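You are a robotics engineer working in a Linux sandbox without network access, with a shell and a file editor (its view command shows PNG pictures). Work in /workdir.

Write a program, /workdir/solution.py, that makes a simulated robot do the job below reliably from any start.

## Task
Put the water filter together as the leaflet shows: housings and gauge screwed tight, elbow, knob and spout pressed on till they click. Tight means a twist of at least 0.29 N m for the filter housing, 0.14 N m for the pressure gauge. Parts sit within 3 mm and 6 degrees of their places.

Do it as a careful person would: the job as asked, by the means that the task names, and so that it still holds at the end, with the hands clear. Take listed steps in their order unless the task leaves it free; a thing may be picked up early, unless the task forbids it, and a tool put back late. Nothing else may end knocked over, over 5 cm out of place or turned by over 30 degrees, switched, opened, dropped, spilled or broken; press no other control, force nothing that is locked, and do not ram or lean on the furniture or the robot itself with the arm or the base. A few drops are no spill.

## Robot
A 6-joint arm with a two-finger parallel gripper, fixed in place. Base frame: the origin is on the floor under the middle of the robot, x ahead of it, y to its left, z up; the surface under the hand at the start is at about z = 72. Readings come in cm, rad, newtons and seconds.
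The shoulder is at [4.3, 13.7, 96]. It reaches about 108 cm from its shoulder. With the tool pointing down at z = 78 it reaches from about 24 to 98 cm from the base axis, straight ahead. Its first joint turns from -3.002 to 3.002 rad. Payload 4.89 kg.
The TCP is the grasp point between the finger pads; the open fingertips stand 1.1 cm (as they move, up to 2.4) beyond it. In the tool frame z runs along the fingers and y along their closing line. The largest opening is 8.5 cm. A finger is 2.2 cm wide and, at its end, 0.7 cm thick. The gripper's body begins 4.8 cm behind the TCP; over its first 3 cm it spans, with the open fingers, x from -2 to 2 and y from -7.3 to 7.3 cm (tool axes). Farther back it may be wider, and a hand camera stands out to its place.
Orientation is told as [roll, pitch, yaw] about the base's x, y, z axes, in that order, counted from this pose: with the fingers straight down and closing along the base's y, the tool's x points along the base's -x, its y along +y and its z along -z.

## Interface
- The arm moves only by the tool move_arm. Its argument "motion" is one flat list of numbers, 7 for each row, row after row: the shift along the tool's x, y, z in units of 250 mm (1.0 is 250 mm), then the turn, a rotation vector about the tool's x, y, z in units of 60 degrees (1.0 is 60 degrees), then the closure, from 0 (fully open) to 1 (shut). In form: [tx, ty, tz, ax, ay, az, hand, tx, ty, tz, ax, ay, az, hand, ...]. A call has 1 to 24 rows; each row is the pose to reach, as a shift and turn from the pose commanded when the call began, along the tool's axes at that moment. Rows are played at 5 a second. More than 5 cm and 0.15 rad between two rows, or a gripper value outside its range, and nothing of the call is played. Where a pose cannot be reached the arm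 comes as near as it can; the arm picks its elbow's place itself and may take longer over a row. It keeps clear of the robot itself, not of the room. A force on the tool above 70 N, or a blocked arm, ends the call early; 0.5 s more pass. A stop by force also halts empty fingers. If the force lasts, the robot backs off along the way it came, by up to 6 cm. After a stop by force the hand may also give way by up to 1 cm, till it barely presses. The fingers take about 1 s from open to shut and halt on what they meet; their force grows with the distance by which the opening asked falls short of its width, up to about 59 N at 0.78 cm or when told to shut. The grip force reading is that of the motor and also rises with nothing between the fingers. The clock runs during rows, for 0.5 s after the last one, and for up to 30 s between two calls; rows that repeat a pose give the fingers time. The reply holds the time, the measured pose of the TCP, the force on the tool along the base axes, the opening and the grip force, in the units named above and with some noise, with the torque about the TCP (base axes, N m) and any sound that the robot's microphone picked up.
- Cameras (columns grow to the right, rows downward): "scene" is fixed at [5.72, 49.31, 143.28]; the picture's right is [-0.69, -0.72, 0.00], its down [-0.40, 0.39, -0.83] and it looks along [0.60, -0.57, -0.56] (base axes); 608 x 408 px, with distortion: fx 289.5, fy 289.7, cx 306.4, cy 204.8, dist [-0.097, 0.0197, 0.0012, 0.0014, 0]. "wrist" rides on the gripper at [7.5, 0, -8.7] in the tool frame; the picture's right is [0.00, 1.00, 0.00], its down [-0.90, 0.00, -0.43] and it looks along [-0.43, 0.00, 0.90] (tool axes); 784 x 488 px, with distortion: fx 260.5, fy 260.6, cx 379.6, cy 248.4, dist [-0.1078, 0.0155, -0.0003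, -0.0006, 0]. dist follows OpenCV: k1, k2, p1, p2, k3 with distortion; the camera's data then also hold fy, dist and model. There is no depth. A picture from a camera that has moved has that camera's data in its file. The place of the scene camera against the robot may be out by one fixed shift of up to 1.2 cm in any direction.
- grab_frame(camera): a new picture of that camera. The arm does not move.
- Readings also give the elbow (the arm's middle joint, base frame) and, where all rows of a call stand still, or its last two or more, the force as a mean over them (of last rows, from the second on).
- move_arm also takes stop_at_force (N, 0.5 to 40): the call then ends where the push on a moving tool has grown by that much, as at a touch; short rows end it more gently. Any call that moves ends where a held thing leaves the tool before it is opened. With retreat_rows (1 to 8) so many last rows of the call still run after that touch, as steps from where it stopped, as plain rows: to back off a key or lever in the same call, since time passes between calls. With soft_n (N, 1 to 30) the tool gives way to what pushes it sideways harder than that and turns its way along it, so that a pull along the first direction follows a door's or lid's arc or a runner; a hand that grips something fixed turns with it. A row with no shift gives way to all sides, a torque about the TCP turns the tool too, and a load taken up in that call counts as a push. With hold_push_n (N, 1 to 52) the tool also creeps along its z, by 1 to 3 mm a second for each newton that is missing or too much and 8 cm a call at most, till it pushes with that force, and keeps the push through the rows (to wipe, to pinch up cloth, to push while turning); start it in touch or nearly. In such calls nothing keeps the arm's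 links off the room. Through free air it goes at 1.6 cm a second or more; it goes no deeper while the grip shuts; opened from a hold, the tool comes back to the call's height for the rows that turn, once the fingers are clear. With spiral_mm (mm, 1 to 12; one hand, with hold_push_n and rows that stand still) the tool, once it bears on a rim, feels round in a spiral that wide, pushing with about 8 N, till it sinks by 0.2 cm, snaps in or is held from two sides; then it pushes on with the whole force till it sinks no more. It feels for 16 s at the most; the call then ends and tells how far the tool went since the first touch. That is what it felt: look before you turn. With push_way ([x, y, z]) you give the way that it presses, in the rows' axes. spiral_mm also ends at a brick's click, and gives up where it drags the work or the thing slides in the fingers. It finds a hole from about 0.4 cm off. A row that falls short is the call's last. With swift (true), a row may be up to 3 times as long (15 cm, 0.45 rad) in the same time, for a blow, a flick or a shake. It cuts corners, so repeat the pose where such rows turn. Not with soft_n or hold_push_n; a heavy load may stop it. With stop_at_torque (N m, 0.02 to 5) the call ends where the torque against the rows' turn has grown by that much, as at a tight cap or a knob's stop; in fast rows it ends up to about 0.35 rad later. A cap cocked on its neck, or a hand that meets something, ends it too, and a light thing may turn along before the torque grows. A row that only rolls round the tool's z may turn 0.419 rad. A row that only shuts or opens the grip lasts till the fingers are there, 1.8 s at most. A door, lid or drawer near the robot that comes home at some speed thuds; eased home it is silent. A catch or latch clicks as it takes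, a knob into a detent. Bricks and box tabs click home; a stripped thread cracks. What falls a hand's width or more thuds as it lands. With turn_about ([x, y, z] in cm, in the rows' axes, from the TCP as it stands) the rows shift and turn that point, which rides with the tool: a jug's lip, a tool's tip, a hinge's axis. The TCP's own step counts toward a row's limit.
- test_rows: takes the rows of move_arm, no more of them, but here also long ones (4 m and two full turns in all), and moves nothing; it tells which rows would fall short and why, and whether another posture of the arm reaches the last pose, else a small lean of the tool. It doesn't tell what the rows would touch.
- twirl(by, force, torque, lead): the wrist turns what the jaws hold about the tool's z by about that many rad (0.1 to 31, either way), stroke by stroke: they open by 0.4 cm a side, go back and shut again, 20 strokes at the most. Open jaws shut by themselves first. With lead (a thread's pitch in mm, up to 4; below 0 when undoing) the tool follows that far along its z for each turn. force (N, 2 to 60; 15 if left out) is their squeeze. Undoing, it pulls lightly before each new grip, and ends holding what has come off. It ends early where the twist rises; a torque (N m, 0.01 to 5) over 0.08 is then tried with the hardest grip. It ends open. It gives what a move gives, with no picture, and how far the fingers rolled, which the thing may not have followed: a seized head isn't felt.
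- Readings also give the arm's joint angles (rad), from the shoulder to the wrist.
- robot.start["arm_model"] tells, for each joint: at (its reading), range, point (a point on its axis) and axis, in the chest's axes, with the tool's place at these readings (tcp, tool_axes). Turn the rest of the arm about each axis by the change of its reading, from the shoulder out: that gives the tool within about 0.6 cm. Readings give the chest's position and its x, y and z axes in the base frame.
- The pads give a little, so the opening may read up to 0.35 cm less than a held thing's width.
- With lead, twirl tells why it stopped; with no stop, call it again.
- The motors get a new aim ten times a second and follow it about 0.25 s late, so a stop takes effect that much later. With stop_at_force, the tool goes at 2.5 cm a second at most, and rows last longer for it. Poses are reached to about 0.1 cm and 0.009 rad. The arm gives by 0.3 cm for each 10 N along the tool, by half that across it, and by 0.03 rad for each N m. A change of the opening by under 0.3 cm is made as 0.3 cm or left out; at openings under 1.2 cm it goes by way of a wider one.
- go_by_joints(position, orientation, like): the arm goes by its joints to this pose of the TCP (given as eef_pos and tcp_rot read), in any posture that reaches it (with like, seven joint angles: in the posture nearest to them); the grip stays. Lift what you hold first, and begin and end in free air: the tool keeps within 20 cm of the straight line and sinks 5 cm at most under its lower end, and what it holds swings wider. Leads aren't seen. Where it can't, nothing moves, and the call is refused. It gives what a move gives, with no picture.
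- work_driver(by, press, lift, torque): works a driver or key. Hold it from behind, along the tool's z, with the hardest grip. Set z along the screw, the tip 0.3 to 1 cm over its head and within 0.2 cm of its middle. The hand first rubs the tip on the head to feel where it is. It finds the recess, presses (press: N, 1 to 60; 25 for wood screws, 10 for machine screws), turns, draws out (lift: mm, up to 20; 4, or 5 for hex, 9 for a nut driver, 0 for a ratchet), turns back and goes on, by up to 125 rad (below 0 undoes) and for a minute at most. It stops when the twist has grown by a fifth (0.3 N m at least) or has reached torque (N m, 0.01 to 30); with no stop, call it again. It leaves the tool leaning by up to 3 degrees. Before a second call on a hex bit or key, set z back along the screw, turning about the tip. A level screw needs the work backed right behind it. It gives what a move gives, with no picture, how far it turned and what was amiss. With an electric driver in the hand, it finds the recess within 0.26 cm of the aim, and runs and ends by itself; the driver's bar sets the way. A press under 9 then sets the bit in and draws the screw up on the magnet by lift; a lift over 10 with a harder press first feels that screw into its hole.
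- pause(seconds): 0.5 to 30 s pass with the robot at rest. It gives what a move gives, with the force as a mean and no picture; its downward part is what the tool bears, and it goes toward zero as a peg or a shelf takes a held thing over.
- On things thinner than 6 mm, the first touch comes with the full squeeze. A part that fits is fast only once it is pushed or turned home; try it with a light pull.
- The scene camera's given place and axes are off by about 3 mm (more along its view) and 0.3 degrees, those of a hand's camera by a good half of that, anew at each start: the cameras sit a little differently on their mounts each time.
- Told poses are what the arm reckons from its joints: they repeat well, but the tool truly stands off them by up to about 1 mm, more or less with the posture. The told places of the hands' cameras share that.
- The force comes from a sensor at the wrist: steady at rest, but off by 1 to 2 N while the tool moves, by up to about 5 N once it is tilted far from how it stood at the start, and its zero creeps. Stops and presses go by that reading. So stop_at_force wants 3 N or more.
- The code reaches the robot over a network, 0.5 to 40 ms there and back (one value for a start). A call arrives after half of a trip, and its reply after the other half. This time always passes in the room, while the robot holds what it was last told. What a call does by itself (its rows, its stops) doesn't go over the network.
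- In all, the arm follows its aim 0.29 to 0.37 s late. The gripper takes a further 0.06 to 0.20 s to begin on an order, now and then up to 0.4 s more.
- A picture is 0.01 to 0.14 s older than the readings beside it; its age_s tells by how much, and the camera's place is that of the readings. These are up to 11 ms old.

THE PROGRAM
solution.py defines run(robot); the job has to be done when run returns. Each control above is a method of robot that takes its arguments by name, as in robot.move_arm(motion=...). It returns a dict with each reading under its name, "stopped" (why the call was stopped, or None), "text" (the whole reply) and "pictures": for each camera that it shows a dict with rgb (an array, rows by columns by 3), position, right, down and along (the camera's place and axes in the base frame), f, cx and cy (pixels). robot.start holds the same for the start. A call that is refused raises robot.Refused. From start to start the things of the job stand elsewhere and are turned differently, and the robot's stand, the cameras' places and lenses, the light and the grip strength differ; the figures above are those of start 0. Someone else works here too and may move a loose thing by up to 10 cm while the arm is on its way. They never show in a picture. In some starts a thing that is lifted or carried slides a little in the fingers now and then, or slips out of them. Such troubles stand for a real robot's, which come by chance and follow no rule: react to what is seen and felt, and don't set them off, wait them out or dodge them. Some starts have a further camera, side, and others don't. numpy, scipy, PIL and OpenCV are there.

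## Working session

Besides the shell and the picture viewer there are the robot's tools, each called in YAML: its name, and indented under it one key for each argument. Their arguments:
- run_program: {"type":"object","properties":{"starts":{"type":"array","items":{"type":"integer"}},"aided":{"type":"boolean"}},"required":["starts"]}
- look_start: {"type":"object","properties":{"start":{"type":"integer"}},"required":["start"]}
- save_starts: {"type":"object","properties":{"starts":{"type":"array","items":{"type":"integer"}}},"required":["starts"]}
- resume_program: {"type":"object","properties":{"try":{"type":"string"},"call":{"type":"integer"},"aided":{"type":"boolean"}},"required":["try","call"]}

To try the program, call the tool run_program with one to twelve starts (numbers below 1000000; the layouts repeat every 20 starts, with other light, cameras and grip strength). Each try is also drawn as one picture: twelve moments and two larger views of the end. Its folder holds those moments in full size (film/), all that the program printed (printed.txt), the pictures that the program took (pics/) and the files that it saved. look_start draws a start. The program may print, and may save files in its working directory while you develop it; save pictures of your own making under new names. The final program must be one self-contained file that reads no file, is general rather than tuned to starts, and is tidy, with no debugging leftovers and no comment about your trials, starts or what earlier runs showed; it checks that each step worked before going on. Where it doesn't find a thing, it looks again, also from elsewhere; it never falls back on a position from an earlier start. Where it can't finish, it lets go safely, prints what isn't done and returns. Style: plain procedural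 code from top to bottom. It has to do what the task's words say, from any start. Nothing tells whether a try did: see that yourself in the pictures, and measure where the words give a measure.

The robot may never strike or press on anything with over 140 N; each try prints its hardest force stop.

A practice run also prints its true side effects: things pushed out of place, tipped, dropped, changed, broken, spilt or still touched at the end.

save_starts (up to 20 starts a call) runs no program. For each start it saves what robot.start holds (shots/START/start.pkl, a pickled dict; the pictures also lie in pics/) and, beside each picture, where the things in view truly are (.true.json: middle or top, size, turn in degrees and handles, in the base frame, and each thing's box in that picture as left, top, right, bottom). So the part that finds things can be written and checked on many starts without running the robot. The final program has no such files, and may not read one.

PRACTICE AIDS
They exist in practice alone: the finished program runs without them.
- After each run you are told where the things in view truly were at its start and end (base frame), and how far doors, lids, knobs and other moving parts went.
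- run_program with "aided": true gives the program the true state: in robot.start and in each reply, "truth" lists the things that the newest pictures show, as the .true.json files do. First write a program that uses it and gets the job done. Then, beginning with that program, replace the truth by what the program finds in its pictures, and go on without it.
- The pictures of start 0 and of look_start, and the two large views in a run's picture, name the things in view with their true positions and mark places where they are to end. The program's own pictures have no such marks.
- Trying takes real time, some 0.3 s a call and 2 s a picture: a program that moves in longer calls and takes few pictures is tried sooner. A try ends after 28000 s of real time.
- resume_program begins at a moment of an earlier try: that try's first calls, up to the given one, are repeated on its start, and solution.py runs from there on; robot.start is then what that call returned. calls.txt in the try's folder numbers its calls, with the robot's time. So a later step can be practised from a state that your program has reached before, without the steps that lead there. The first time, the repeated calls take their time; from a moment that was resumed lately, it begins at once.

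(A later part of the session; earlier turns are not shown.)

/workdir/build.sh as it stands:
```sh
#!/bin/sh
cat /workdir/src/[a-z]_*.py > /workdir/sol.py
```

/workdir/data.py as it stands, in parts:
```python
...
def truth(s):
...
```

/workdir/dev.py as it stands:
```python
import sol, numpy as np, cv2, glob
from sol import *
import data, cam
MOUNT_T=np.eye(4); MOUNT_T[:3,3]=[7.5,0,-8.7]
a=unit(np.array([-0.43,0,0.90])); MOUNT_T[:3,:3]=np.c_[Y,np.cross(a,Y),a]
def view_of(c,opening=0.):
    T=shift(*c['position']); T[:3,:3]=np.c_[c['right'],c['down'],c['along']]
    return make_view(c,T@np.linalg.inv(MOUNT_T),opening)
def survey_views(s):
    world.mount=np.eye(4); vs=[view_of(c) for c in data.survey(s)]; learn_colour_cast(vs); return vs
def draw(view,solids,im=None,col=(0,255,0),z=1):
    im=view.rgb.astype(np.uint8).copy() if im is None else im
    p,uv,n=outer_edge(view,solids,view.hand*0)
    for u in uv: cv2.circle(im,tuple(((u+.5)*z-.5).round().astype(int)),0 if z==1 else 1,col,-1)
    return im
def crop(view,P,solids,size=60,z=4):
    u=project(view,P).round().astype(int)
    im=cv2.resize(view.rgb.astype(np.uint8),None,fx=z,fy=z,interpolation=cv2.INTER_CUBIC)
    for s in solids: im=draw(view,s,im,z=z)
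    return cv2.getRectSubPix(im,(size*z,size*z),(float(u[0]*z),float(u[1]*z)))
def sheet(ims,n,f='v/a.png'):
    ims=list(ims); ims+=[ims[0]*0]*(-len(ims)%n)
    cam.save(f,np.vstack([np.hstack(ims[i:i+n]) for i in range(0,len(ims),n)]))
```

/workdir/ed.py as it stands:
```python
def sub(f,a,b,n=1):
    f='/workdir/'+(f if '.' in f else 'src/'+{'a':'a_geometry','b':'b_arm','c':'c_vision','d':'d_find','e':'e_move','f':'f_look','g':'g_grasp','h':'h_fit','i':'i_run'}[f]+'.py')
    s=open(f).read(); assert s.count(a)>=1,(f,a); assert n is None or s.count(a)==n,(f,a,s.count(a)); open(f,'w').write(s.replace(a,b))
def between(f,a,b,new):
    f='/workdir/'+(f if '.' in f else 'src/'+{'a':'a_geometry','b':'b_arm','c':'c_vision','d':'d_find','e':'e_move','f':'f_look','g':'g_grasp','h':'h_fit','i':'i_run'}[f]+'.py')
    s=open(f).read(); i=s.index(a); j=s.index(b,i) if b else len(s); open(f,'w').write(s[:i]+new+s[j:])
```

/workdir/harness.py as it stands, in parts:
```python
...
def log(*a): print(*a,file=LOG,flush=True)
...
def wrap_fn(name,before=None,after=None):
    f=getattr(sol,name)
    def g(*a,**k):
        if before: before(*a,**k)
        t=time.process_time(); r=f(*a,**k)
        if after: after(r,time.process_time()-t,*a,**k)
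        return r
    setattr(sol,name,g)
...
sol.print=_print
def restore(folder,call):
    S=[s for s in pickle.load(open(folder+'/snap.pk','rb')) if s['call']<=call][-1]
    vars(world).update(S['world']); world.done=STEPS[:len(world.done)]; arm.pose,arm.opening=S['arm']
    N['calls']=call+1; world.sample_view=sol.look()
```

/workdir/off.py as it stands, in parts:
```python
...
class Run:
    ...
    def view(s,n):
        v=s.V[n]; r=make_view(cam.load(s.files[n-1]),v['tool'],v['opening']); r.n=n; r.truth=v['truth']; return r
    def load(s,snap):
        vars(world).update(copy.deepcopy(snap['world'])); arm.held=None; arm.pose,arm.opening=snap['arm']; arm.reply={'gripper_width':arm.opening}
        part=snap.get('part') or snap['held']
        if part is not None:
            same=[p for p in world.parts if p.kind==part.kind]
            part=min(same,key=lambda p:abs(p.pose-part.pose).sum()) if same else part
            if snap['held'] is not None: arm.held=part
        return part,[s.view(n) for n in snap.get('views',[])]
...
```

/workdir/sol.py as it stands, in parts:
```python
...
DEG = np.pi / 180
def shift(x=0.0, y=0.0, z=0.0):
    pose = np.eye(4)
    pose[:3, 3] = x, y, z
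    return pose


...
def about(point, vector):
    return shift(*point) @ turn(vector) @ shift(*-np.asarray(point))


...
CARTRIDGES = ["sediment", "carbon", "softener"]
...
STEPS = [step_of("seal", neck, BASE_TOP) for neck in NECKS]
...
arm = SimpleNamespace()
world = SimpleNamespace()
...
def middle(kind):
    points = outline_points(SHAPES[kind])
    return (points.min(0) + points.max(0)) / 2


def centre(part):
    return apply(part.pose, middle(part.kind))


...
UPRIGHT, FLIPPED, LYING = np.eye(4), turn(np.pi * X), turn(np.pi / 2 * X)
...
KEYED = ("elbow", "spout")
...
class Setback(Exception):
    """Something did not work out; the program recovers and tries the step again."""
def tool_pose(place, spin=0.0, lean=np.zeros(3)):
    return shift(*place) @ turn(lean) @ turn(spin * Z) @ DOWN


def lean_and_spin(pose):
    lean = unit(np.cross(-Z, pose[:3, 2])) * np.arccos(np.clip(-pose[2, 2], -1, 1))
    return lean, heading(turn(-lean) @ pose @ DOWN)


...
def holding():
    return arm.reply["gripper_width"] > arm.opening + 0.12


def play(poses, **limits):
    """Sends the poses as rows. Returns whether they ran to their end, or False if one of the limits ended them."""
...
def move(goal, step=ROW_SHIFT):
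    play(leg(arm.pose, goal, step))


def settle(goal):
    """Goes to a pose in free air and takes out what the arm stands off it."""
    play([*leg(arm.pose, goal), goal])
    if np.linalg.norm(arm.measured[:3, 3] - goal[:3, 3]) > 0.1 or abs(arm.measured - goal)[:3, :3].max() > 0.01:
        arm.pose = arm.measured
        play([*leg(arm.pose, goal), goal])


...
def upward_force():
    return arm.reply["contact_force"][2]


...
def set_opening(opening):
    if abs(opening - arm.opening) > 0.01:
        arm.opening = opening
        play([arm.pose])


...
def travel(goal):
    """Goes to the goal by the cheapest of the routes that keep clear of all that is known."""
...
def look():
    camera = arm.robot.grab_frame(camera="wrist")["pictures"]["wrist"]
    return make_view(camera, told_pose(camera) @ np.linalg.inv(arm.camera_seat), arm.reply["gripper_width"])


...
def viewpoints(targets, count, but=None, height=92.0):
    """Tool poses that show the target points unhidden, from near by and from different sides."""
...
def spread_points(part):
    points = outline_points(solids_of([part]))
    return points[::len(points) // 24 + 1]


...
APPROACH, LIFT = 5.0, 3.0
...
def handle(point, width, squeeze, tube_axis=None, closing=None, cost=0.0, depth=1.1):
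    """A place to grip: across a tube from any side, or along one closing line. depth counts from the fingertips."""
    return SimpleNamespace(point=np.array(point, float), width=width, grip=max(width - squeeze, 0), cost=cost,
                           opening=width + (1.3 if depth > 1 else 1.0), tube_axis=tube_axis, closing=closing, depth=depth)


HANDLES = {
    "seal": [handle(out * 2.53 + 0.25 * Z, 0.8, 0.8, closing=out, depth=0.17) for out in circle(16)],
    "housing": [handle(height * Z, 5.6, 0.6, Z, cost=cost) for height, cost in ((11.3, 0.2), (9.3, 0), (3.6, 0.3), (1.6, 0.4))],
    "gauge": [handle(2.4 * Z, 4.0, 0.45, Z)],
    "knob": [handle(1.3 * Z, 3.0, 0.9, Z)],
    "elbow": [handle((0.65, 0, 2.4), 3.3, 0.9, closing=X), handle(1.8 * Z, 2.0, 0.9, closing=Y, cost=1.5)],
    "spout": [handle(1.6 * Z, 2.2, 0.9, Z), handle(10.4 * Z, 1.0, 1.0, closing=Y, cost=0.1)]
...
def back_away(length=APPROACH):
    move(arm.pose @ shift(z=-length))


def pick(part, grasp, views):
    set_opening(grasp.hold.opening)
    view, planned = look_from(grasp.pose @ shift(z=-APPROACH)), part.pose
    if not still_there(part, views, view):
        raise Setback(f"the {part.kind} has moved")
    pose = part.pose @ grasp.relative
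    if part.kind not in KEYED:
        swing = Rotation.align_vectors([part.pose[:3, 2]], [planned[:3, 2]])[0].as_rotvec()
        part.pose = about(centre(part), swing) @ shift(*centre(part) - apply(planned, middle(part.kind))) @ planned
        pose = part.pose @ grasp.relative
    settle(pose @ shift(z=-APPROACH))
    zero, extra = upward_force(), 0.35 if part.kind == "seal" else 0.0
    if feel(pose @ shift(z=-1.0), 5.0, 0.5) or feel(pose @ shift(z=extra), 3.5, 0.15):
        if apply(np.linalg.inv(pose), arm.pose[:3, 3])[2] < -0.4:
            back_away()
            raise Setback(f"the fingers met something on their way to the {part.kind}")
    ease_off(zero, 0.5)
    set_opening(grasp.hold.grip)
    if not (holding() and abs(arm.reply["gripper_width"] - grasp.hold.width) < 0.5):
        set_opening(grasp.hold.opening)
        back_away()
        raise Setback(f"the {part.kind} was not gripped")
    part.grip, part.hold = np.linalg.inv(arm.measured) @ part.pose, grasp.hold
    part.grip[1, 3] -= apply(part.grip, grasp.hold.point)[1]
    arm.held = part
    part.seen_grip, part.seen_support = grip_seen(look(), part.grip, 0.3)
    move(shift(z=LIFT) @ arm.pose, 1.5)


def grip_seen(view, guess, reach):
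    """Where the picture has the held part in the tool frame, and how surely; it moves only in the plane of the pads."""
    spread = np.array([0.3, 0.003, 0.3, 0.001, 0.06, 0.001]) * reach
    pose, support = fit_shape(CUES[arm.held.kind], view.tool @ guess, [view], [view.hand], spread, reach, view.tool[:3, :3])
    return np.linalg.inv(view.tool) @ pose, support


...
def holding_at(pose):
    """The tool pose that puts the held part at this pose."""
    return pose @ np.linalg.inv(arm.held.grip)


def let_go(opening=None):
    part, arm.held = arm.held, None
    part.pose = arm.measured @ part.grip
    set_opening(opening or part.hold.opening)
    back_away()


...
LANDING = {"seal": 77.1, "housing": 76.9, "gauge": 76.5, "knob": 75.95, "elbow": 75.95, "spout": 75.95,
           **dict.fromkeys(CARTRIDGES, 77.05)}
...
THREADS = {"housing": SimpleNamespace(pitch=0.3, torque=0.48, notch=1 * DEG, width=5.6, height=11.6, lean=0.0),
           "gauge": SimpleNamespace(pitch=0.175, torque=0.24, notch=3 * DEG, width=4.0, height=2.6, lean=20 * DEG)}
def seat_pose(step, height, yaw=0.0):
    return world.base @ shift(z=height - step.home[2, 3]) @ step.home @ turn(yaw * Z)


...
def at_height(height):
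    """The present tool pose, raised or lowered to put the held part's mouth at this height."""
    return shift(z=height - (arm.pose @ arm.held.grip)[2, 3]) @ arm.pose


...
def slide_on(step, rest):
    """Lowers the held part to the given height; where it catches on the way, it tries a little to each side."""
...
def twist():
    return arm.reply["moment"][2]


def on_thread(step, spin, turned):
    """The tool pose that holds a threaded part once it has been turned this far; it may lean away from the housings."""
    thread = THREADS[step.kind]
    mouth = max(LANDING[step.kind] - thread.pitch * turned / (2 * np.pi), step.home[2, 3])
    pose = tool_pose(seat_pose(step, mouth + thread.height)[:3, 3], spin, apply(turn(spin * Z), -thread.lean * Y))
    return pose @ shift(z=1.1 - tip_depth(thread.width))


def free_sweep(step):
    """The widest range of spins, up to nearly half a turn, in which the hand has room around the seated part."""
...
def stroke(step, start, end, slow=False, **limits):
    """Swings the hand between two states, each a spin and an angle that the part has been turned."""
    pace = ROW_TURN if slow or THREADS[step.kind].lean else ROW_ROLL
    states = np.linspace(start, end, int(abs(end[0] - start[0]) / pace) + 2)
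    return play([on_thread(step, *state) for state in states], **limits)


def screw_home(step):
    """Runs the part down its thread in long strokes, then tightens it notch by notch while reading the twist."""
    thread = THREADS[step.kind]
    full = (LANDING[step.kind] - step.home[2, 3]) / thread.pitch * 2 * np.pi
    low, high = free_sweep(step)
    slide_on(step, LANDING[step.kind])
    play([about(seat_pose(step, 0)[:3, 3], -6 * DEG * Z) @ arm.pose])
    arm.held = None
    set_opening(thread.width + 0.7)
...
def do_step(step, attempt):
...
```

```bash
cd /workdir && grep -v '#   e' runs/026_start2/log.txt | cut -c1-150 | awk '/GRIP 8/{f=1} /STEP 10/{f=0} f' | (head -22; echo ...; tail -42) ; grep -v '#   e' runs/026_start2/log.txt | cut -c1-170 | awk '/GRIP 14/{f=1} /STEP 11/{f=0} f' | tail -22
```

```text
GRIP 8 kept gauge c[67.37 13.91 79.85] tilt 0.2 head 14.5 ERR[-0.03 0.11 0.05] ttilt 0.0 tyaw -59.0
    #533 2  [67.05 13.89 81.77] r [-0.29 -12.09 -0.74] F [-0.60 -0.90 -0.50] M [0.10 -0.10 0.04] w 3.91 17.6  
    #534 1  [67.04 13.89 80.82] r [-0.29 -12.09 -0.74] F [-0.20 -0.40 -0.20] M [0.02 -0.04 0.05] w 3.91 17.5  
    #535 6 {'stop_at_force': 3.5} [67.04 13.91 80.14] r [-0.29 -12.09 -0.74] F [-0.50 -0.60 -0.60] M [0.08 -0.09 0.04] w 3.91 17.5  
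    #536 3 {'stop_at_force': 3.5} [67.03 13.90 80.03] r [-0.29 -12.09 -0.74] F [-0.80 -0.20 -0.20] M [0.02 -0.09 0.03] w 3.91 18.0 stopped in row 3: t
    #537 1  [67.03 13.94 80.03] r [-0.23 -12.09 -6.70] F [-0.70 -0.30 0.30] M [0.11 -0.07 0.09] w 3.91 17.7  
    #538 1  [67.03 13.94 80.03] r [-0.23 -12.09 -6.70] F [-0.40 -0.70 0.40] M [0.08 -0.04 0.05] w 4.71 0.2  
    #539 10  [67.04 13.58 80.25] r [0.23 -20.00 47.90] F [0.60 -0.80 0.40] M [0.03 0.07 0.02] w 4.71 0.1  
    #540 1  [67.07 13.55 80.28] r [0.11 -20.00 47.90] F [1.40 -0.90 2.10] M [-0.09 0.06 0.00] w 3.99 22.3  
    #541 13 {'stop_at_torque': 0.12} [67.02 14.15 80.25] r [0.23 -20.11 -36.50] F [0.60 -0.70 0.80] M [0.10 -0.20 0.10] w 3.99 22.2 stopped in row 13:
    #542 1  [67.02 14.15 80.26] r [0.11 -20.11 -36.10] F [-0.60 -0.90 -0.10] M [0.07 -0.16 0.14] w 3.99 47.1  
    #543 2  [67.03 14.17 80.25] r [0.11 -20.11 -39.30] F [-0.70 -1.30 1.60] M [0.07 -0.09 0.13] w 3.99 47.6  
    #544 2  [67.04 14.18 80.25] r [0.17 -20.11 -42.00] F [0.10 -0.40 1.40] M [0.09 -0.07 0.13] w 3.99 46.8  
    #545 2  [67.06 14.20 80.25] r [0.23 -20.11 -45.21] F [0.40 -0.90 2.10] M [0.09 -0.07 0.16] w 3.99 46.7  
    #546 1  [67.04 14.19 80.15] r [0.23 -20.11 -45.21] F [-0.10 -0.40 -0.50] M [0.01 -0.04 0.08] w 4.75 0.1  
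    #547 13  [67.08 13.63 80.23] r [0.29 -20.11 48.13] F [0.20 -0.70 0.70] M [0.01 0.05 0.01] w 4.75 0.1  
    #548 1  [67.10 13.59 80.26] r [0.29 -20.11 48.01] F [-0.40 -0.80 3.00] M [0.02 -0.02 -0.03] w 3.99 47.5  
    #549 2  [67.09 13.60 80.26] r [0.29 -20.11 45.03] F [-0.10 0.30 3.10] M [0.01 -0.01 0.01] w 3.99 48.0  
    #550 2  [67.07 13.62 80.25] r [0.29 -20.11 42.23] F [1.40 -0.40 4.10] M [-0.01 0.11 0.03] w 3.99 47.6  
    #551 2  [67.06 13.64 80.25] r [0.23 -20.00 39.13] F [1.00 -0.40 3.80] M [0.17 -0.02 0.02] w 3.99 47.3  
    #552 2  [67.05 13.65 80.25] r [0.29 -20.11 35.98] F [0.40 -1.00 3.50] M [0.02 -0.03 0.00] w 3.99 46.9  
    #553 2  [67.04 13.67 80.25] r [0.29 -20.11 33.17] F [0.30 -0.10 3.70] M [-0.01 0.02 0.02] w 3.99 47.7  
...
    #634 12 {'stop_at_torque': 0.12} [67.12 14.17 79.75] r [0.00 -20.17 -48.19] F [-1.00 -1.30 -1.40] M [0.10 -0.16 0.17] w 3.91 20.7 stopped in row 1
    #635 1  [67.12 14.17 79.75] r [0.00 -20.17 -48.19] F [-1.00 -1.40 -1.20] M [0.11 -0.15 0.16] w 4.71 0.2  
    #636 13  [67.11 13.54 79.72] r [-0.29 -19.88 47.78] F [-0.40 -0.30 1.00] M [-0.01 -0.04 -0.04] w 4.71 0.0  
    #637 1  [67.09 13.57 79.73] r [-0.17 -19.88 48.30] F [-0.40 -0.50 0.80] M [0.03 -0.04 -0.01] w 3.95 47.5  
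    #638 2  [67.07 13.58 79.73] r [-0.23 -19.88 45.21] F [-0.40 -0.50 1.00] M [0.01 -0.04 0.01] w 3.95 47.3  
    #639 2  [67.05 13.60 79.75] r [-0.17 -19.88 42.00] F [-0.50 -0.50 0.50] M [-0.02 -0.07 0.02] w 3.95 47.4  
    #640 2  [67.04 13.62 79.74] r [-0.17 -19.88 39.19] F [-0.30 -0.50 0.30] M [0.01 -0.06 0.01] w 3.95 47.4  
    #641 2  [67.02 13.63 79.74] r [-0.17 -19.94 36.04] F [-0.80 -0.80 0.30] M [0.06 -0.09 0.03] w 3.95 47.7  
    #642 2  [67.01 13.65 79.74] r [-0.17 -19.88 33.23] F [-0.40 0.70 0.30] M [-0.04 0.02 0.02] w 3.95 47.0  
    #643 1  [67.01 13.65 79.73] r [-0.17 -19.88 33.23] F [0.00 0.40 0.40] M [-0.03 0.03 0.00] w 3.95 20.6  
    #644 12 {'stop_at_torque': 0.12} [67.08 14.15 79.67] r [-0.11 -19.88 -41.48] F [-1.00 0.20 -0.60] M [0.01 -0.24 0.07] w 3.95 20.5 stopped in row 1
    #645 1  [67.08 14.15 79.67] r [-0.11 -19.88 -41.48] F [-1.10 0.00 -0.70] M [0.02 -0.19 0.10] w 3.95 46.9  
    #646 2  [67.09 14.17 79.67] r [-0.11 -19.88 -44.40] F [-1.20 0.00 -0.90] M [-0.03 -0.21 0.13] w 3.95 47.2  
    #647 2  [67.11 14.18 79.67] r [-0.11 -19.88 -47.33] F [-1.40 -0.90 -0.70] M [0.01 -0.14 0.12] w 3.95 46.8  
    #648 1  [67.11 14.19 79.67] r [-0.11 -19.88 -47.38] F [-1.10 -0.60 -0.50] M [0.03 -0.17 0.11] w 4.71 0.1  
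    #649 13  [67.07 13.62 79.68] r [0.11 -19.82 47.78] F [-0.50 -0.30 1.00] M [-0.01 -0.07 -0.03] w 4.71 0.2  
    #650 1  [67.10 13.59 79.72] r [0.17 -20.17 47.73] F [0.30 -0.70 0.70] M [0.00 0.00 -0.01] w 3.99 46.0  
    #651 2  [67.09 13.60 79.72] r [0.23 -20.23 44.98] F [-0.40 0.00 0.20] M [0.06 -0.08 -0.01] w 3.99 46.7  
    #652 2  [67.07 13.62 79.72] r [0.17 -20.23 42.00] F [-0.10 -0.60 0.30] M [-0.01 0.00 0.00] w 3.99 46.8  
    #653 2  [67.06 13.64 79.72] r [0.23 -20.23 38.79] F [-0.60 -0.30 0.60] M [0.01 -0.11 0.00] w 3.99 46.2  
    #654 1  [67.06 13.64 79.71] r [0.23 -20.23 38.79] F [-0.60 -0.40 0.60] M [0.02 -0.10 -0.02] w 3.99 20.6  
    #655 12 {'stop_at_torque': 0.12} [67.09 14.18 79.67] r [0.17 -20.11 -48.19] F [-1.40 -0.70 -0.70] M [0.10 -0.22 0.15] w 3.99 21.0  
    #656 1  [67.09 14.18 79.68] r [0.17 -20.11 -48.19] F [-1.50 -1.10 -0.70] M [0.11 -0.23 0.14] w 4.75 0.0  
    #657 13  [67.12 13.59 79.67] r [0.06 -20.17 47.73] F [-0.70 -0.30 0.30] M [0.00 -0.11 -0.04] w 4.75 0.1  
    #658 1  [67.11 13.58 79.68] r [0.06 -20.17 47.73] F [-0.90 -0.60 0.80] M [0.01 -0.09 -0.05] w 3.95 46.1  
    #659 2  [67.10 13.59 79.68] r [0.00 -20.28 44.92] F [-0.30 -0.10 1.30] M [0.01 -0.09 0.00] w 3.95 46.0  
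    #660 2  [67.08 13.61 79.68] r [0.00 -20.17 41.88] F [0.10 -0.60 0.80] M [-0.02 0.00 0.01] w 3.95 46.3  
    #661 2  [67.07 13.63 79.68] r [0.00 -20.17 39.02] F [0.00 -0.50 1.20] M [0.00 0.03 0.03] w 3.95 46.0  
    #662 2  [67.04 13.65 79.66] r [0.00 -20.23 35.81] F [0.00 -0.60 0.20] M [0.01 -0.01 0.02] w 3.95 46.0  
    #663 2  [67.03 13.67 79.66] r [0.00 -20.23 33.12] F [-1.10 -0.20 0.20] M [0.06 -0.09 0.04] w 3.95 45.4  
    #664 1  [67.03 13.67 79.65] r [-0.11 -20.23 32.72] F [-0.60 -0.80 -0.20] M [0.08 -0.14 0.05] w 3.95 20.6  
    #665 12 {'stop_at_torque': 0.12} [67.12 14.17 79.61] r [-0.17 -20.17 -48.01] F [-1.00 -0.20 -0.90] M [-0.01 -0.17 0.13] w 3.95 20.9  
    #666 1  [67.12 14.17 79.61] r [-0.23 -20.17 -48.13] F [-1.10 -0.40 -1.00] M [-0.02 -0.17 0.10] w 4.75 0.0  
    #667 13  [67.03 13.54 79.60] r [-0.40 -19.88 48.19] F [0.10 -0.60 1.30] M [0.00 0.04 -0.02] w 4.75 0.1  
    #668 1  [67.05 13.52 79.63] r [0.11 -19.77 48.01] F [0.60 -1.40 1.90] M [-0.04 -0.02 -0.04] w 3.91 18.4  
    #669 13 {'stop_at_torque': 0.12} [66.92 14.10 79.60] r [0.00 -20.00 -26.41] F [-1.00 -0.40 -0.90] M [0.16 -0.14 0.02] w 3.91 18.3 stopped in row 1
    #670 1  [66.92 14.10 79.60] r [0.00 -19.88 -26.01] F [-0.60 -0.60 -0.50] M [0.14 -0.12 0.02] w 3.91 46.9  
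    #671 2  [66.93 14.12 79.60] r [0.00 -19.88 -28.19] F [-4.30 0.30 2.40] M [0.06 -0.14 0.21] w 3.91 46.8  
    #672 2  [66.94 14.14 79.60] r [-0.11 -19.88 -31.23] F [-4.20 0.10 1.60] M [0.08 -0.04 0.23] w 3.91 46.3  
    #673 2  [66.96 14.13 79.57] r [-0.11 -19.88 -34.21] F [-3.80 -0.70 1.50] M [0.02 -0.12 0.27] w 3.91 46.9  
    #674 1  [67.06 14.13 79.49] r [-0.11 -19.88 -34.72] F [-1.20 -0.50 -0.40] M [0.03 -0.17 0.12] w 4.67 0.1  
    #675 2  [65.62 15.10 84.26] r [0.00 -20.00 -34.84] F [-1.20 -0.50 -0.30] M [0.04 -0.18 0.09] w 4.67 0.1  
    #721 8 {'stop_at_force': 3.5} [66.61 4.93 79.73] r [0.29 -13.81 -0.34] F [-0.50 0.00 0.10] M [-0.02 -0.08 0.02] w 2.96 52.7 stopped in row 8: the force on the tool ch
    #722 1  [66.62 4.95 80.36] r [0.23 -13.81 -0.34] F [-0.80 -0.20 -0.10] M [0.01 -0.10 0.02] w 2.96 52.5  
    #723 1  [66.71 4.89 80.36] r [0.23 -13.81 -0.34] F [-0.60 -0.10 -0.30] M [-0.01 -0.09 0.01] w 2.96 51.8  
    #724 1  [66.85 4.98 80.37] r [0.23 -13.81 -0.34] F [-1.20 -0.30 -0.10] M [0.03 -0.16 0.01] w 2.96 52.3  
    #725 8 {'stop_at_force': 3.5} [66.86 4.97 79.70] r [0.29 -13.87 -0.34] F [1.00 0.20 0.20] M [0.01 -0.03 0.02] w 2.96 51.9 stopped in row 8: the force on the tool chan
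    #726 1  [66.83 4.99 80.31] r [0.23 -13.81 -0.34] F [0.10 0.20 -0.40] M [-0.04 0.00 -0.01] w 2.96 52.7  
    #727 1  [66.97 5.05 80.32] r [0.23 -13.81 -0.34] F [0.20 0.50 -0.10] M [-0.07 0.00 0.00] w 2.96 51.5  
    #728 1  [66.97 5.05 80.31] r [0.23 -13.81 -0.34] F [-0.10 0.40 0.10] M [-0.06 -0.04 0.00] w 2.96 52.4  
    #729 1  [66.99 5.04 80.38] r [0.23 -13.81 -0.34] F [-0.50 0.00 -0.10] M [0.00 -0.08 0.01] w 2.96 52.3  
    #730 9 {'stop_at_force': 3.5} [66.99 5.08 79.53] r [0.29 -13.87 -0.34] F [-0.10 0.70 2.60] M [0.04 -0.16 0.03] w 2.96 52.2  
    #731 7 {'stop_at_force': 3.5} [67.04 5.07 78.77] r [0.23 -13.81 -0.34] F [0.10 -0.10 -0.40] M [0.01 -0.07 0.04] w 2.96 52.1  
    #732 1  [67.01 5.06 78.64] r [0.23 -13.81 -0.34] F [-0.60 -0.20 0.10] M [0.02 -0.12 0.04] w 2.96 52.9  
    #733 1  [67.01 5.06 78.62] r [0.23 -13.81 -0.34] F [-0.80 -0.20 2.70] M [0.01 -0.11 0.04] w 2.96 52.6  
    #734 1  [67.02 5.06 78.60] r [0.23 -13.81 -0.34] F [-1.20 -0.10 4.70] M [0.00 -0.12 0.03] w 2.96 52.6  
    #735 1  [67.03 5.05 78.59] r [0.29 -13.87 -0.34] F [-1.10 -0.20 7.20] M [0.05 -0.09 0.04] w 2.96 52.2  
    #736 1  [67.07 5.08 78.56] r [0.29 -13.87 -0.34] F [-1.40 0.00 9.50] M [0.02 -0.09 0.03] w 2.96 52.5  
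    #737 1  [67.07 5.09 78.54] r [0.17 -14.09 -0.29] F [-0.60 -0.50 13.60] M [0.02 -0.14 0.04] w 2.96 52.5  
    #738 1  [67.09 5.09 78.52] r [0.17 -14.09 -0.29] F [-2.60 0.20 16.10] M [0.04 -0.07 0.04] w 2.96 52.9  
    #739 1  [67.08 5.06 78.45] r [0.40 -14.09 -0.40] F [0.50 1.70 17.00] M [0.16 0.05 0.01] w 2.93 52.3  snap
    #740 1  [67.09 5.06 78.45] r [0.29 -14.04 -0.40] F [0.40 2.10 7.80] M [0.14 -0.09 0.03] w 2.93 52.0  
    #741 1  [67.09 5.06 78.45] r [0.29 -14.04 -0.40] F [-0.40 -0.60 1.00] M [0.08 -0.03 0.05] w 4.33 0.1  
    #742 2  [65.77 4.97 82.94] r [0.29 -14.04 -0.40] F [-0.40 -0.10 0.30] M [0.00 -0.06 0.01] w 4.33 0.0  
```

```bash
cd /workdir && python - <<'E'
from off import *
R=Run('026'); R.load(R.snaps[-1])
ims=[]
for n in (13,14,15,16):
    v=R.view(n); ims.append(cv2.cvtColor(v.rgb.astype(np.uint8),cv2.COLOR_RGB2BGR))
cv2.imwrite('v/a.png',np.vstack([np.hstack(ims[:2]),np.hstack(ims[2:])])); print(world.low,world.high)
E
```

```text
[ 19.70909559 -44.53875532] [98.70909559 51.76124468]
```

View /workdir/v/a.png

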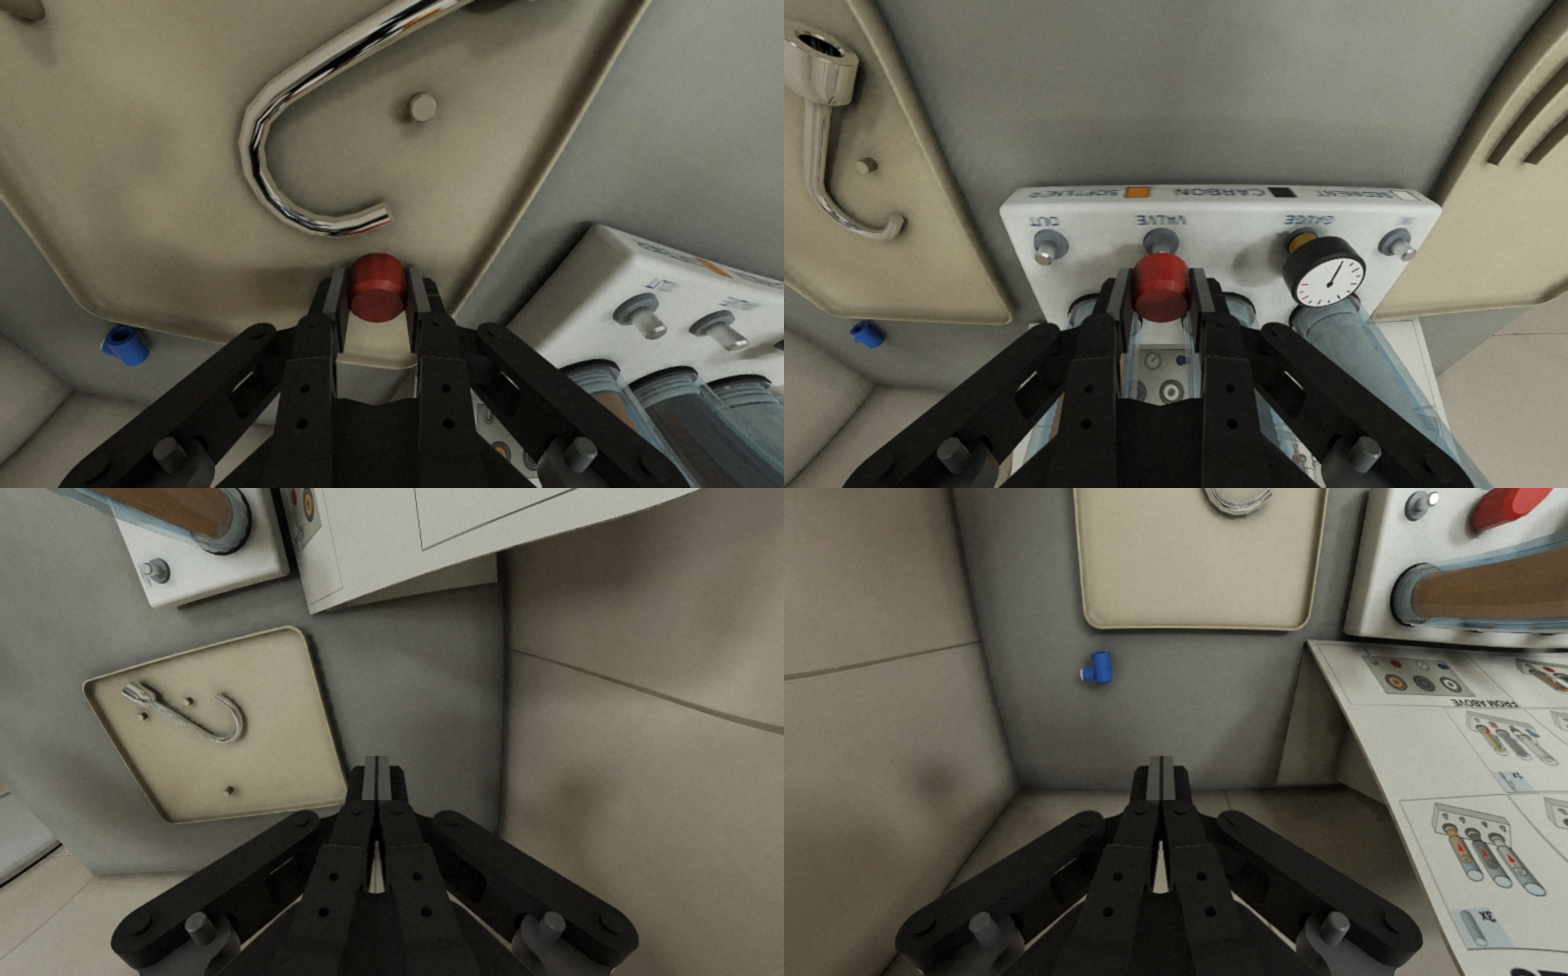

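```bash
cd /workdir && cat t5.py; cat r5.sh; cat data.py | head -40
```

```text
from dev import *
import time,sys,pickle
NAME={'seal':'housing seal','housing':'filter housing','gauge':'gauge','knob':'knob','elbow':'elbow','spout':'spout','sediment':'sediment','carbon':'carbon','softener':'softener'}
for s in map(int,sys.argv[1:]):
    vs=survey_views(s); T=data.truth(s); vars(world).update(pickle.load(open(f'v/w{s}.pk','rb'))); t=time.time()
    parts=[]; out=[]; boff=np.r_[world.base[:2,3]-[t for t in T if 'base' in t['name']][0]['c'][:2],0]
    for kind in FINDING_ORDER:
        for i in range(3 if kind in('seal','housing') else 1):
            p=find_part(kind,vs,parts,world.low,world.high)
            if p is None: out.append(kind+' NONE'); continue
            parts.append(p)
            tt=min([t for t in T if NAME[kind] in t['name']],key=lambda t:np.linalg.norm(t['c']-centre(p)))
            e=np.linalg.norm(centre(p)-tt['c']-boff); tilt=np.degrees(np.arccos(p.pose[2,2]))
            if kind in('housing','knob','sediment','carbon','softener'): dt=min(abs(tilt-tt['tilt']),abs(180-tilt-tt['tilt']))
            else: dt=abs(tilt-tt['tilt'])
            bad=e>(.9 if kind in KEYED+('housing',) else .5) or dt>7
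            out.append(('**' if bad else '')+'%s %.1f/%.0f %.2f %.2f %.2f'%(kind[:4],e,dt,p.score,p.support,p.first))
    print(s,'%.0fs'%(time.time()-t),' | '.join(out),flush=True)
    pickle.dump(parts,open(f'v/p{s}.pk','wb'))
export OMP_NUM_THREADS=1; (python3 t5.py $(seq 0 9) > v/o1 2>&1 & python3 t5.py $(seq 10 19) > v/o2 2>&1; wait); cat v/o1 v/o2 > v/o
python3 - <<'F'
import re,collections,numpy as np
st=collections.defaultdict(list)
for l in open('v/o'):
    if '|' not in l: print(l,end=''); continue
    h=l.split()[:2]; it=l.split(' ',2)[2].strip().split(' | ')
    bad=[i for i in it if '**' in i or 'NONE' in i]
    if bad: print(*h,' | '.join(bad))
    for i in it:
        m=re.match(r'\**(\w+) (\S+)/(\S+) (\S+) (\S+) (\S+)',i)
        if m: st[m[1]].append([float(x) for x in m.groups()[1:]])
for k,v in st.items(): v=np.array(v); print(k,'med',np.median(v,0).round(2),'min',v[:,2:].min(0),'minsum',v[:,2:].sum(1).min().round(2))
F
import glob,re,json,numpy as np
from cam import load
def survey(s):
    d=[d for r in('014','015','016') for d in glob.glob(f'runs/{r}_start{s}')][0]
    return [load(f) for f in sorted(glob.glob(d+'/pics/*wrist.png'))[-6:]]
def truth(s):
    T=[];on=False
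    for l in open('all_truth.txt'):
        if l.startswith('=='): on=int(l.split()[1])==s; continue
        if on:
            m=re.match(r'\s+(.*?)\s+(\[.*?\]) (\[.*?\]) (\S+) (\S+) (\S+)',l)
            T.append(dict(name=m[1],c=np.array(json.loads(m[2])),yaw=float(m[4]),tilt=float(m[5])))
    if s==3: T.append(dict(name='inlet elbow',c=np.array([93.9,-23.1,72.9]),yaw=-122,tilt=90))
    if s==6:
        for t in T:
            if t['name']=='filter housing' and t['c'][0]<51: t['c']=np.array([53.4,1.4,74.8])
    return T
```

```bash
cd /workdir && python - <<'E'
from ed import *
between('h','def screw_home',None,'''def loosen_grip(thread):
    """Opens the fingers and returns what the twist reads with nothing held."""
    set_opening(thread.width + 0.7)
    play([arm.pose] * 3)
    return twist()


def screw_home(step):
    """Runs the part down its thread in long strokes, then tightens it notch by notch while reading the twist."""
    thread = THREADS[step.kind]
    full = (LANDING[step.kind] - step.home[2, 3]) / thread.pitch * 2 * np.pi
    low, high = free_sweep(step)
    slide_on(step, LANDING[step.kind])
    play([about(seat_pose(step, 0)[:3, 3], -6 * DEG * Z) @ arm.pose])
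    arm.held = None
    set_opening(thread.width + 0.7)
    settle(on_thread(step, high, 0))
    spin, turned, snug_until, zero, tight = high, 0.0, 0.0, None, False
    while not tight and turned < 1.5 * full:
        if spin < low + thread.notch:
            set_opening(thread.width + 0.7)
            stroke(step, (spin, turned), (high, turned))
            spin, zero = high, None
        if turned < snug_until:
            zero = loosen_grip(thread) if zero is None else zero
            set_opening(thread.width - 0.9)
            angle = thread.notch
            stroke(step, (spin, turned), (spin - angle, turned + angle))
            resisting, tight = twist() - zero > 0.08, twist() - zero > thread.torque
        else:
            set_opening(thread.width - 0.45)
            free = full - 40 * DEG - turned
            angle, near_end, zero = min(spin - low, max(free, 30 * DEG)), free < 20 * DEG, None
            resisting = not stroke(step, (spin, turned), (spin - angle, turned + angle), near_end,
                                   stop_at_torque=0.12 if near_end else 0.3)
            if resisting:
                angle = (spin - lean_and_spin(arm.pose)[1] + 0.3) % (2 * np.pi) - 0.3
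        spin, turned = spin - angle, turned + angle
        snug_until = turned + 12 * DEG if resisting else snug_until
    set_opening(thread.width + 0.7)
    back_away()
    if not tight or turned < full - np.pi / 2:
        raise Setback(f"the {step.kind} did not run down its thread")
    return turned


''')
sub('g','grip_seen(look(), part.grip, 0.3)','grip_seen(look(), part.grip, 1.0)')
sub('g','''handle(1.8 * Z, 2.0, 0.9, closing=Y, cost=1.5)],''','''handle(1.8 * Z, 2.0, 0.9, closing=Y, cost=1.5),
              handle(1.6 * Z, 3.2, 0.9, closing=Z, cost=1.5)],''')
sub('harness.py','def restore(',"wrap_fn('screw_home',after=lambda r,t,*a:log('TURNED %.0f'%np.degrees(r)))\ndef restore(")
E
./build.sh
```

```text
(no output)
```

```bash
cd /workdir && cat > dry.py <<'E'
"""kinematic dry run of the planner on the 20 layouts"""
from dev import *
import time,sys,pickle,traceback
f2=lambda v:'['+' '.join('%.0f'%x for x in np.ravel(v))+']'
NAME={'seal':'housing seal','housing':'filter housing','gauge':'gauge','knob':'knob','elbow':'elbow','spout':'spout','sediment':'sediment','carbon':'carbon','softener':'softener'}
OUT=[]; ROWS=[0]
def play(poses,**k):
    if len(poses): arm.pose=arm.measured=poses[-1]
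    ROWS[0]+=len(poses)+2.5
    arm.reply={'gripper_width':arm.held.hold.width if arm.held else arm.opening,'contact_force':[0,0,0]}; return True
def inspect(part):
    vp=viewpoints(spread_points(part),3,part)
    if len(vp)<3: OUT.append('**%d views'%len(vp))
    for p in vp: travel(p); set_opening(0)
    return []
tl=lambda P:'%.0f/%.0f'%(np.degrees(np.arccos(np.clip(-P[2,2],-1,1))),np.degrees(lean_and_spin(P)[1]))
def pick(part,grasp,views):
    set_opening(grasp.hold.opening); travel(grasp.pose@shift(z=-APPROACH)); move(grasp.pose)
    part.grip,part.hold=np.linalg.inv(grasp.pose)@part.pose,grasp.hold; arm.held=part; set_opening(grasp.hold.grip); move(shift(z=LIFT)@arm.pose)
    if VERB or part.kind in KEYED: OUT.append('h%d %s'%([h is grasp.hold for h in HANDLES[part.kind]].index(True),tl(grasp.pose)))
def set_down(goal):
    travel(holding_at(shift(z=LIFT)@goal)); move(holding_at(goal)); OUT.append('(down %s%s)'%('U' if goal[2,2]>.9 else 'L',f2(goal[:2,3]))); let_go()
def slide_on(step,rest):
    move(at_height(rest))
    if step.kind in KEYED: OUT.append('on '+tl(arm.pose))
def fin(step):
    if step.kind in THREADS:
        lo,hi=free_sweep(step)
        if hi-lo<70*DEG: OUT.append('**sweep %.0f'%np.degrees(hi-lo))
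    slide_on(step,LANDING[step.kind]); let_go()
for n,f in dict(play=play,inspect=inspect,pick=pick,set_down=set_down,slide_on=slide_on,fit_seal=fin,fit_cartridge=fin,screw_home=fin,press_home=fin,look=lambda:None,check_grip=lambda v:None,check_base=lambda *v:None).items(): setattr(sol,n,f)
VERB=0
def setup(s):
    vs=survey_views(s); T=data.truth(s); vars(world).update(pickle.load(open(f'v/w{s}.pk','rb'))); world.sample_view=vs[0]
    world.parts=pickle.load(open(f'v/p{s}.pk','rb')); world.done=[]
    for p in world.parts:
        tt=min([t for t in T if NAME[p.kind] in t['name']],key=lambda t:np.linalg.norm(t['c']-centre(p)))
        if np.linalg.norm(centre(p)-tt['c'])>1.5 or (p.kind in CARTRIDGES and p.pose[2,2]<.9):
            print('  fixed',s,p.kind,centre(p).round(),tt['c']); p.pose=shift(*tt['c'])@(LYING if tt['tilt']>45 else UPRIGHT)@shift(*-middle(p.kind))
    vars(arm).update(held=None,opening=0,pose=tool_pose((58,10,106)),camera_seat=MOUNT_T); play([arm.pose])
if __name__=='__main__':
  for s in map(int,sys.argv[1:]):
    setup(s); t=time.time(); OUT.clear(); ROWS[0]=0
    for step in STEPS:
        OUT.append('|'+step.kind[:4])
        try: sol.do_step(step,0)
        except Setback as e:
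            part=arm.held or sorted([p for p in world.parts if p.kind==step.kind],key=lambda part: -round(part.pose[2, 2]))[0]
            OUT.append('**'+str(e)+f2(centre(part))+' wall %.0f %.0f'%(world.low[1],world.high[0])); arm.held=None; world.parts=[p for p in world.parts if p is not part]; world.done.append(step); play([tool_pose((58,10,106))])
    txt=' '.join(OUT)
    import re
    print(s,'%.0fs %.0fsim'%(time.time()-t,ROWS[0]/5),re.sub(r'\|\w+ (?=\|)','',txt),flush=True)
E
cat > rd.sh <<'E'
export OMP_NUM_THREADS=1; (python3 dry.py $(seq 0 9) > v/o1 2>&1 & python3 dry.py $(seq 10 19) > v/o2 2>&1; wait); cat v/o1 v/o2
E
time sh rd.sh
```

```text
0 24s 447sim |hous (down U[55 16]) |hous (down L[55 13]) (down U[55 16]) |gaug (down U[55 16]) |elbo h0 1/70 (down L[50 8]) h0 45/-90 (down U[59 17]) h0 12/-0 on 12/179 |spou h2 45/-16 on 46/-89
1 24s 439sim |carb (down U[58 7]) |hous (down U[60 7]) |hous (down L[52 7]) (down U[60 7]) |elbo h0 55/-104 (down U[60 7]) h1 24/-90 on 24/92 |spou h2 45/-4 on 55/118
2 23s 414sim |hous (down U[53 11]) |hous (down U[53 11]) |elbo h2 12/-88 (down L[47 12]) h0 35/-90 (down U[43 3]) h1 24/60 on 24/90 |spou h4 55/-13 on 47/101
3 21s 390sim |hous (down U[56 6]) |elbo h0 12/-29 (down L[54 -8]) h0 35/-90 (down U[44 3]) h1 24/60 on 24/90 |spou h0 35/-25 on 56/-89
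4 23s 417sim |sedi (down U[54 3]) |hous (down U[60 1]) |elbo h2 24/-11 (down L[61 -1]) h0 45/90 on 45/-5 |spou h0 15/-7 (down L[48 3]) h3 35/-90 on 55/85
5 24s 337sim |hous (down U[59 16]) |hous (down U[59 16]) |elbo **the elbow cannot be gripped[73 -33 73] wall -44 104 |spou h3 45/174 on 46/90
6 21s 381sim |hous (down U[48 -2]) |elbo h0 1/-20 (down L[49 -10]) h0 45/-90 (down U[49 -11]) h0 12/105 on 12/0 |spou h4 45/-55 on 52/75
7 25s 404sim |seal **the seal cannot be gripped[74 27 74] wall -54 113 |hous (down U[56 -8]) |hous (down U[56 -8]) |elbo h0 35/-32 (down U[54 -3]) h0 12/-15 on 12/0 |spou h3 24/-48 (down L[52 4]) h3 45/-90 on 45/90
8 21s 312sim |hous (down U[60 7]) |elbo **the elbow cannot be gripped[99 -8 73] wall -39 109 |spou h4 45/51 on 50/-106
9 28s 405sim |hous (down U[57 6]) |elbo h2 1/-77 (down L[51 12]) h0 35/-90 (down U[43 5]) h1 24/60 on 24/94 |spou h0 24/-19 (down L[51 10]) h3 45/-90 on 45/94
10 26s 374sim |elbo h0 1/-26 (down L[59 -3]) h0 45/-90 (down U[58 6]) h0 12/150 on 12/-1 |spou h3 35/-47 on 57/-107 h1 0/-16 on 0/179
11 32s 437sim |soft (down U[56 -2]) |hous (down U[60 12]) |hous (down U[58 12]) |elbo h2 24/-88 (down L[58 4]) h0 45/90 (down U[59 6]) h0 12/150 on 12/0 |spou h3 0/-64 (down L[51 10]) h7 35/-79 on 56/-84
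  fixed 12 carbon [ 98. -28.  74.] [ 79.9 -44.9  77.8]
12 23s 298sim |elbo **the elbow cannot be gripped[81 -30 73] wall -59 103 |spou h6 12/-57 (down L[61 -6]) h2 35/-90 on 55/-95
13 23s 364sim |hous (down U[62 -1]) |hous (down U[62 -1]) |elbo h0 35/-47 (down U[42 12]) h1 24/90 on 24/90 |spou h6 45/-20 on 47/145
14 28s 384sim |hous (down U[67 5]) |elbo h0 1/-9 (down L[53 -5]) h0 35/-90 (down U[51 10]) h0 12/-0 on 12/-0 |spou h0 0/-53 (down L[51 3]) h3 35/-90 on 55/90
  fixed 15 housing [96. 39. 75.] [95.3 36.4 74.8]
15 21s 368sim |hous (down L[52 9]) (down U[62 1]) |elbo h0 35/-97 (down U[50 -2]) h0 12/-30 on 12/-0 |spou h2 35/-36 on 56/-90
16 25s 378sim |hous (down U[62 11]) |hous (down U[62 11]) |elbo h0 45/-16 (down U[60 5]) h1 24/-105 on 24/90 |spou h7 45/-22 on 50/-93
17 34s 406sim |hous (down U[61 15]) |elbo h0 24/-59 (down L[60 7]) h0 45/-90 (down U[59 16]) h1 24/-90 on 24/90 |spou h0 0/-93 (down L[52 12]) h7 35/-79 on 56/-84
18 22s 332sim |hous (down U[54 -1]) |elbo **the elbow cannot be gripped[65 -45 73] wall -59 99 |spou h0 15/2 (down L[52 -5]) h2 35/90 on 55/-90
19 23s 393sim |soft (down U[62 -2]) |hous (down U[44 2]) |elbo h0 1/-13 (down L[48 2]) h0 35/-90 (down U[48 3]) h0 12/-30 on 12/5 |spou h3 45/-12 on 44/95
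real	4m20.228s
user	8m14.204s
sys	0m1.179s
```

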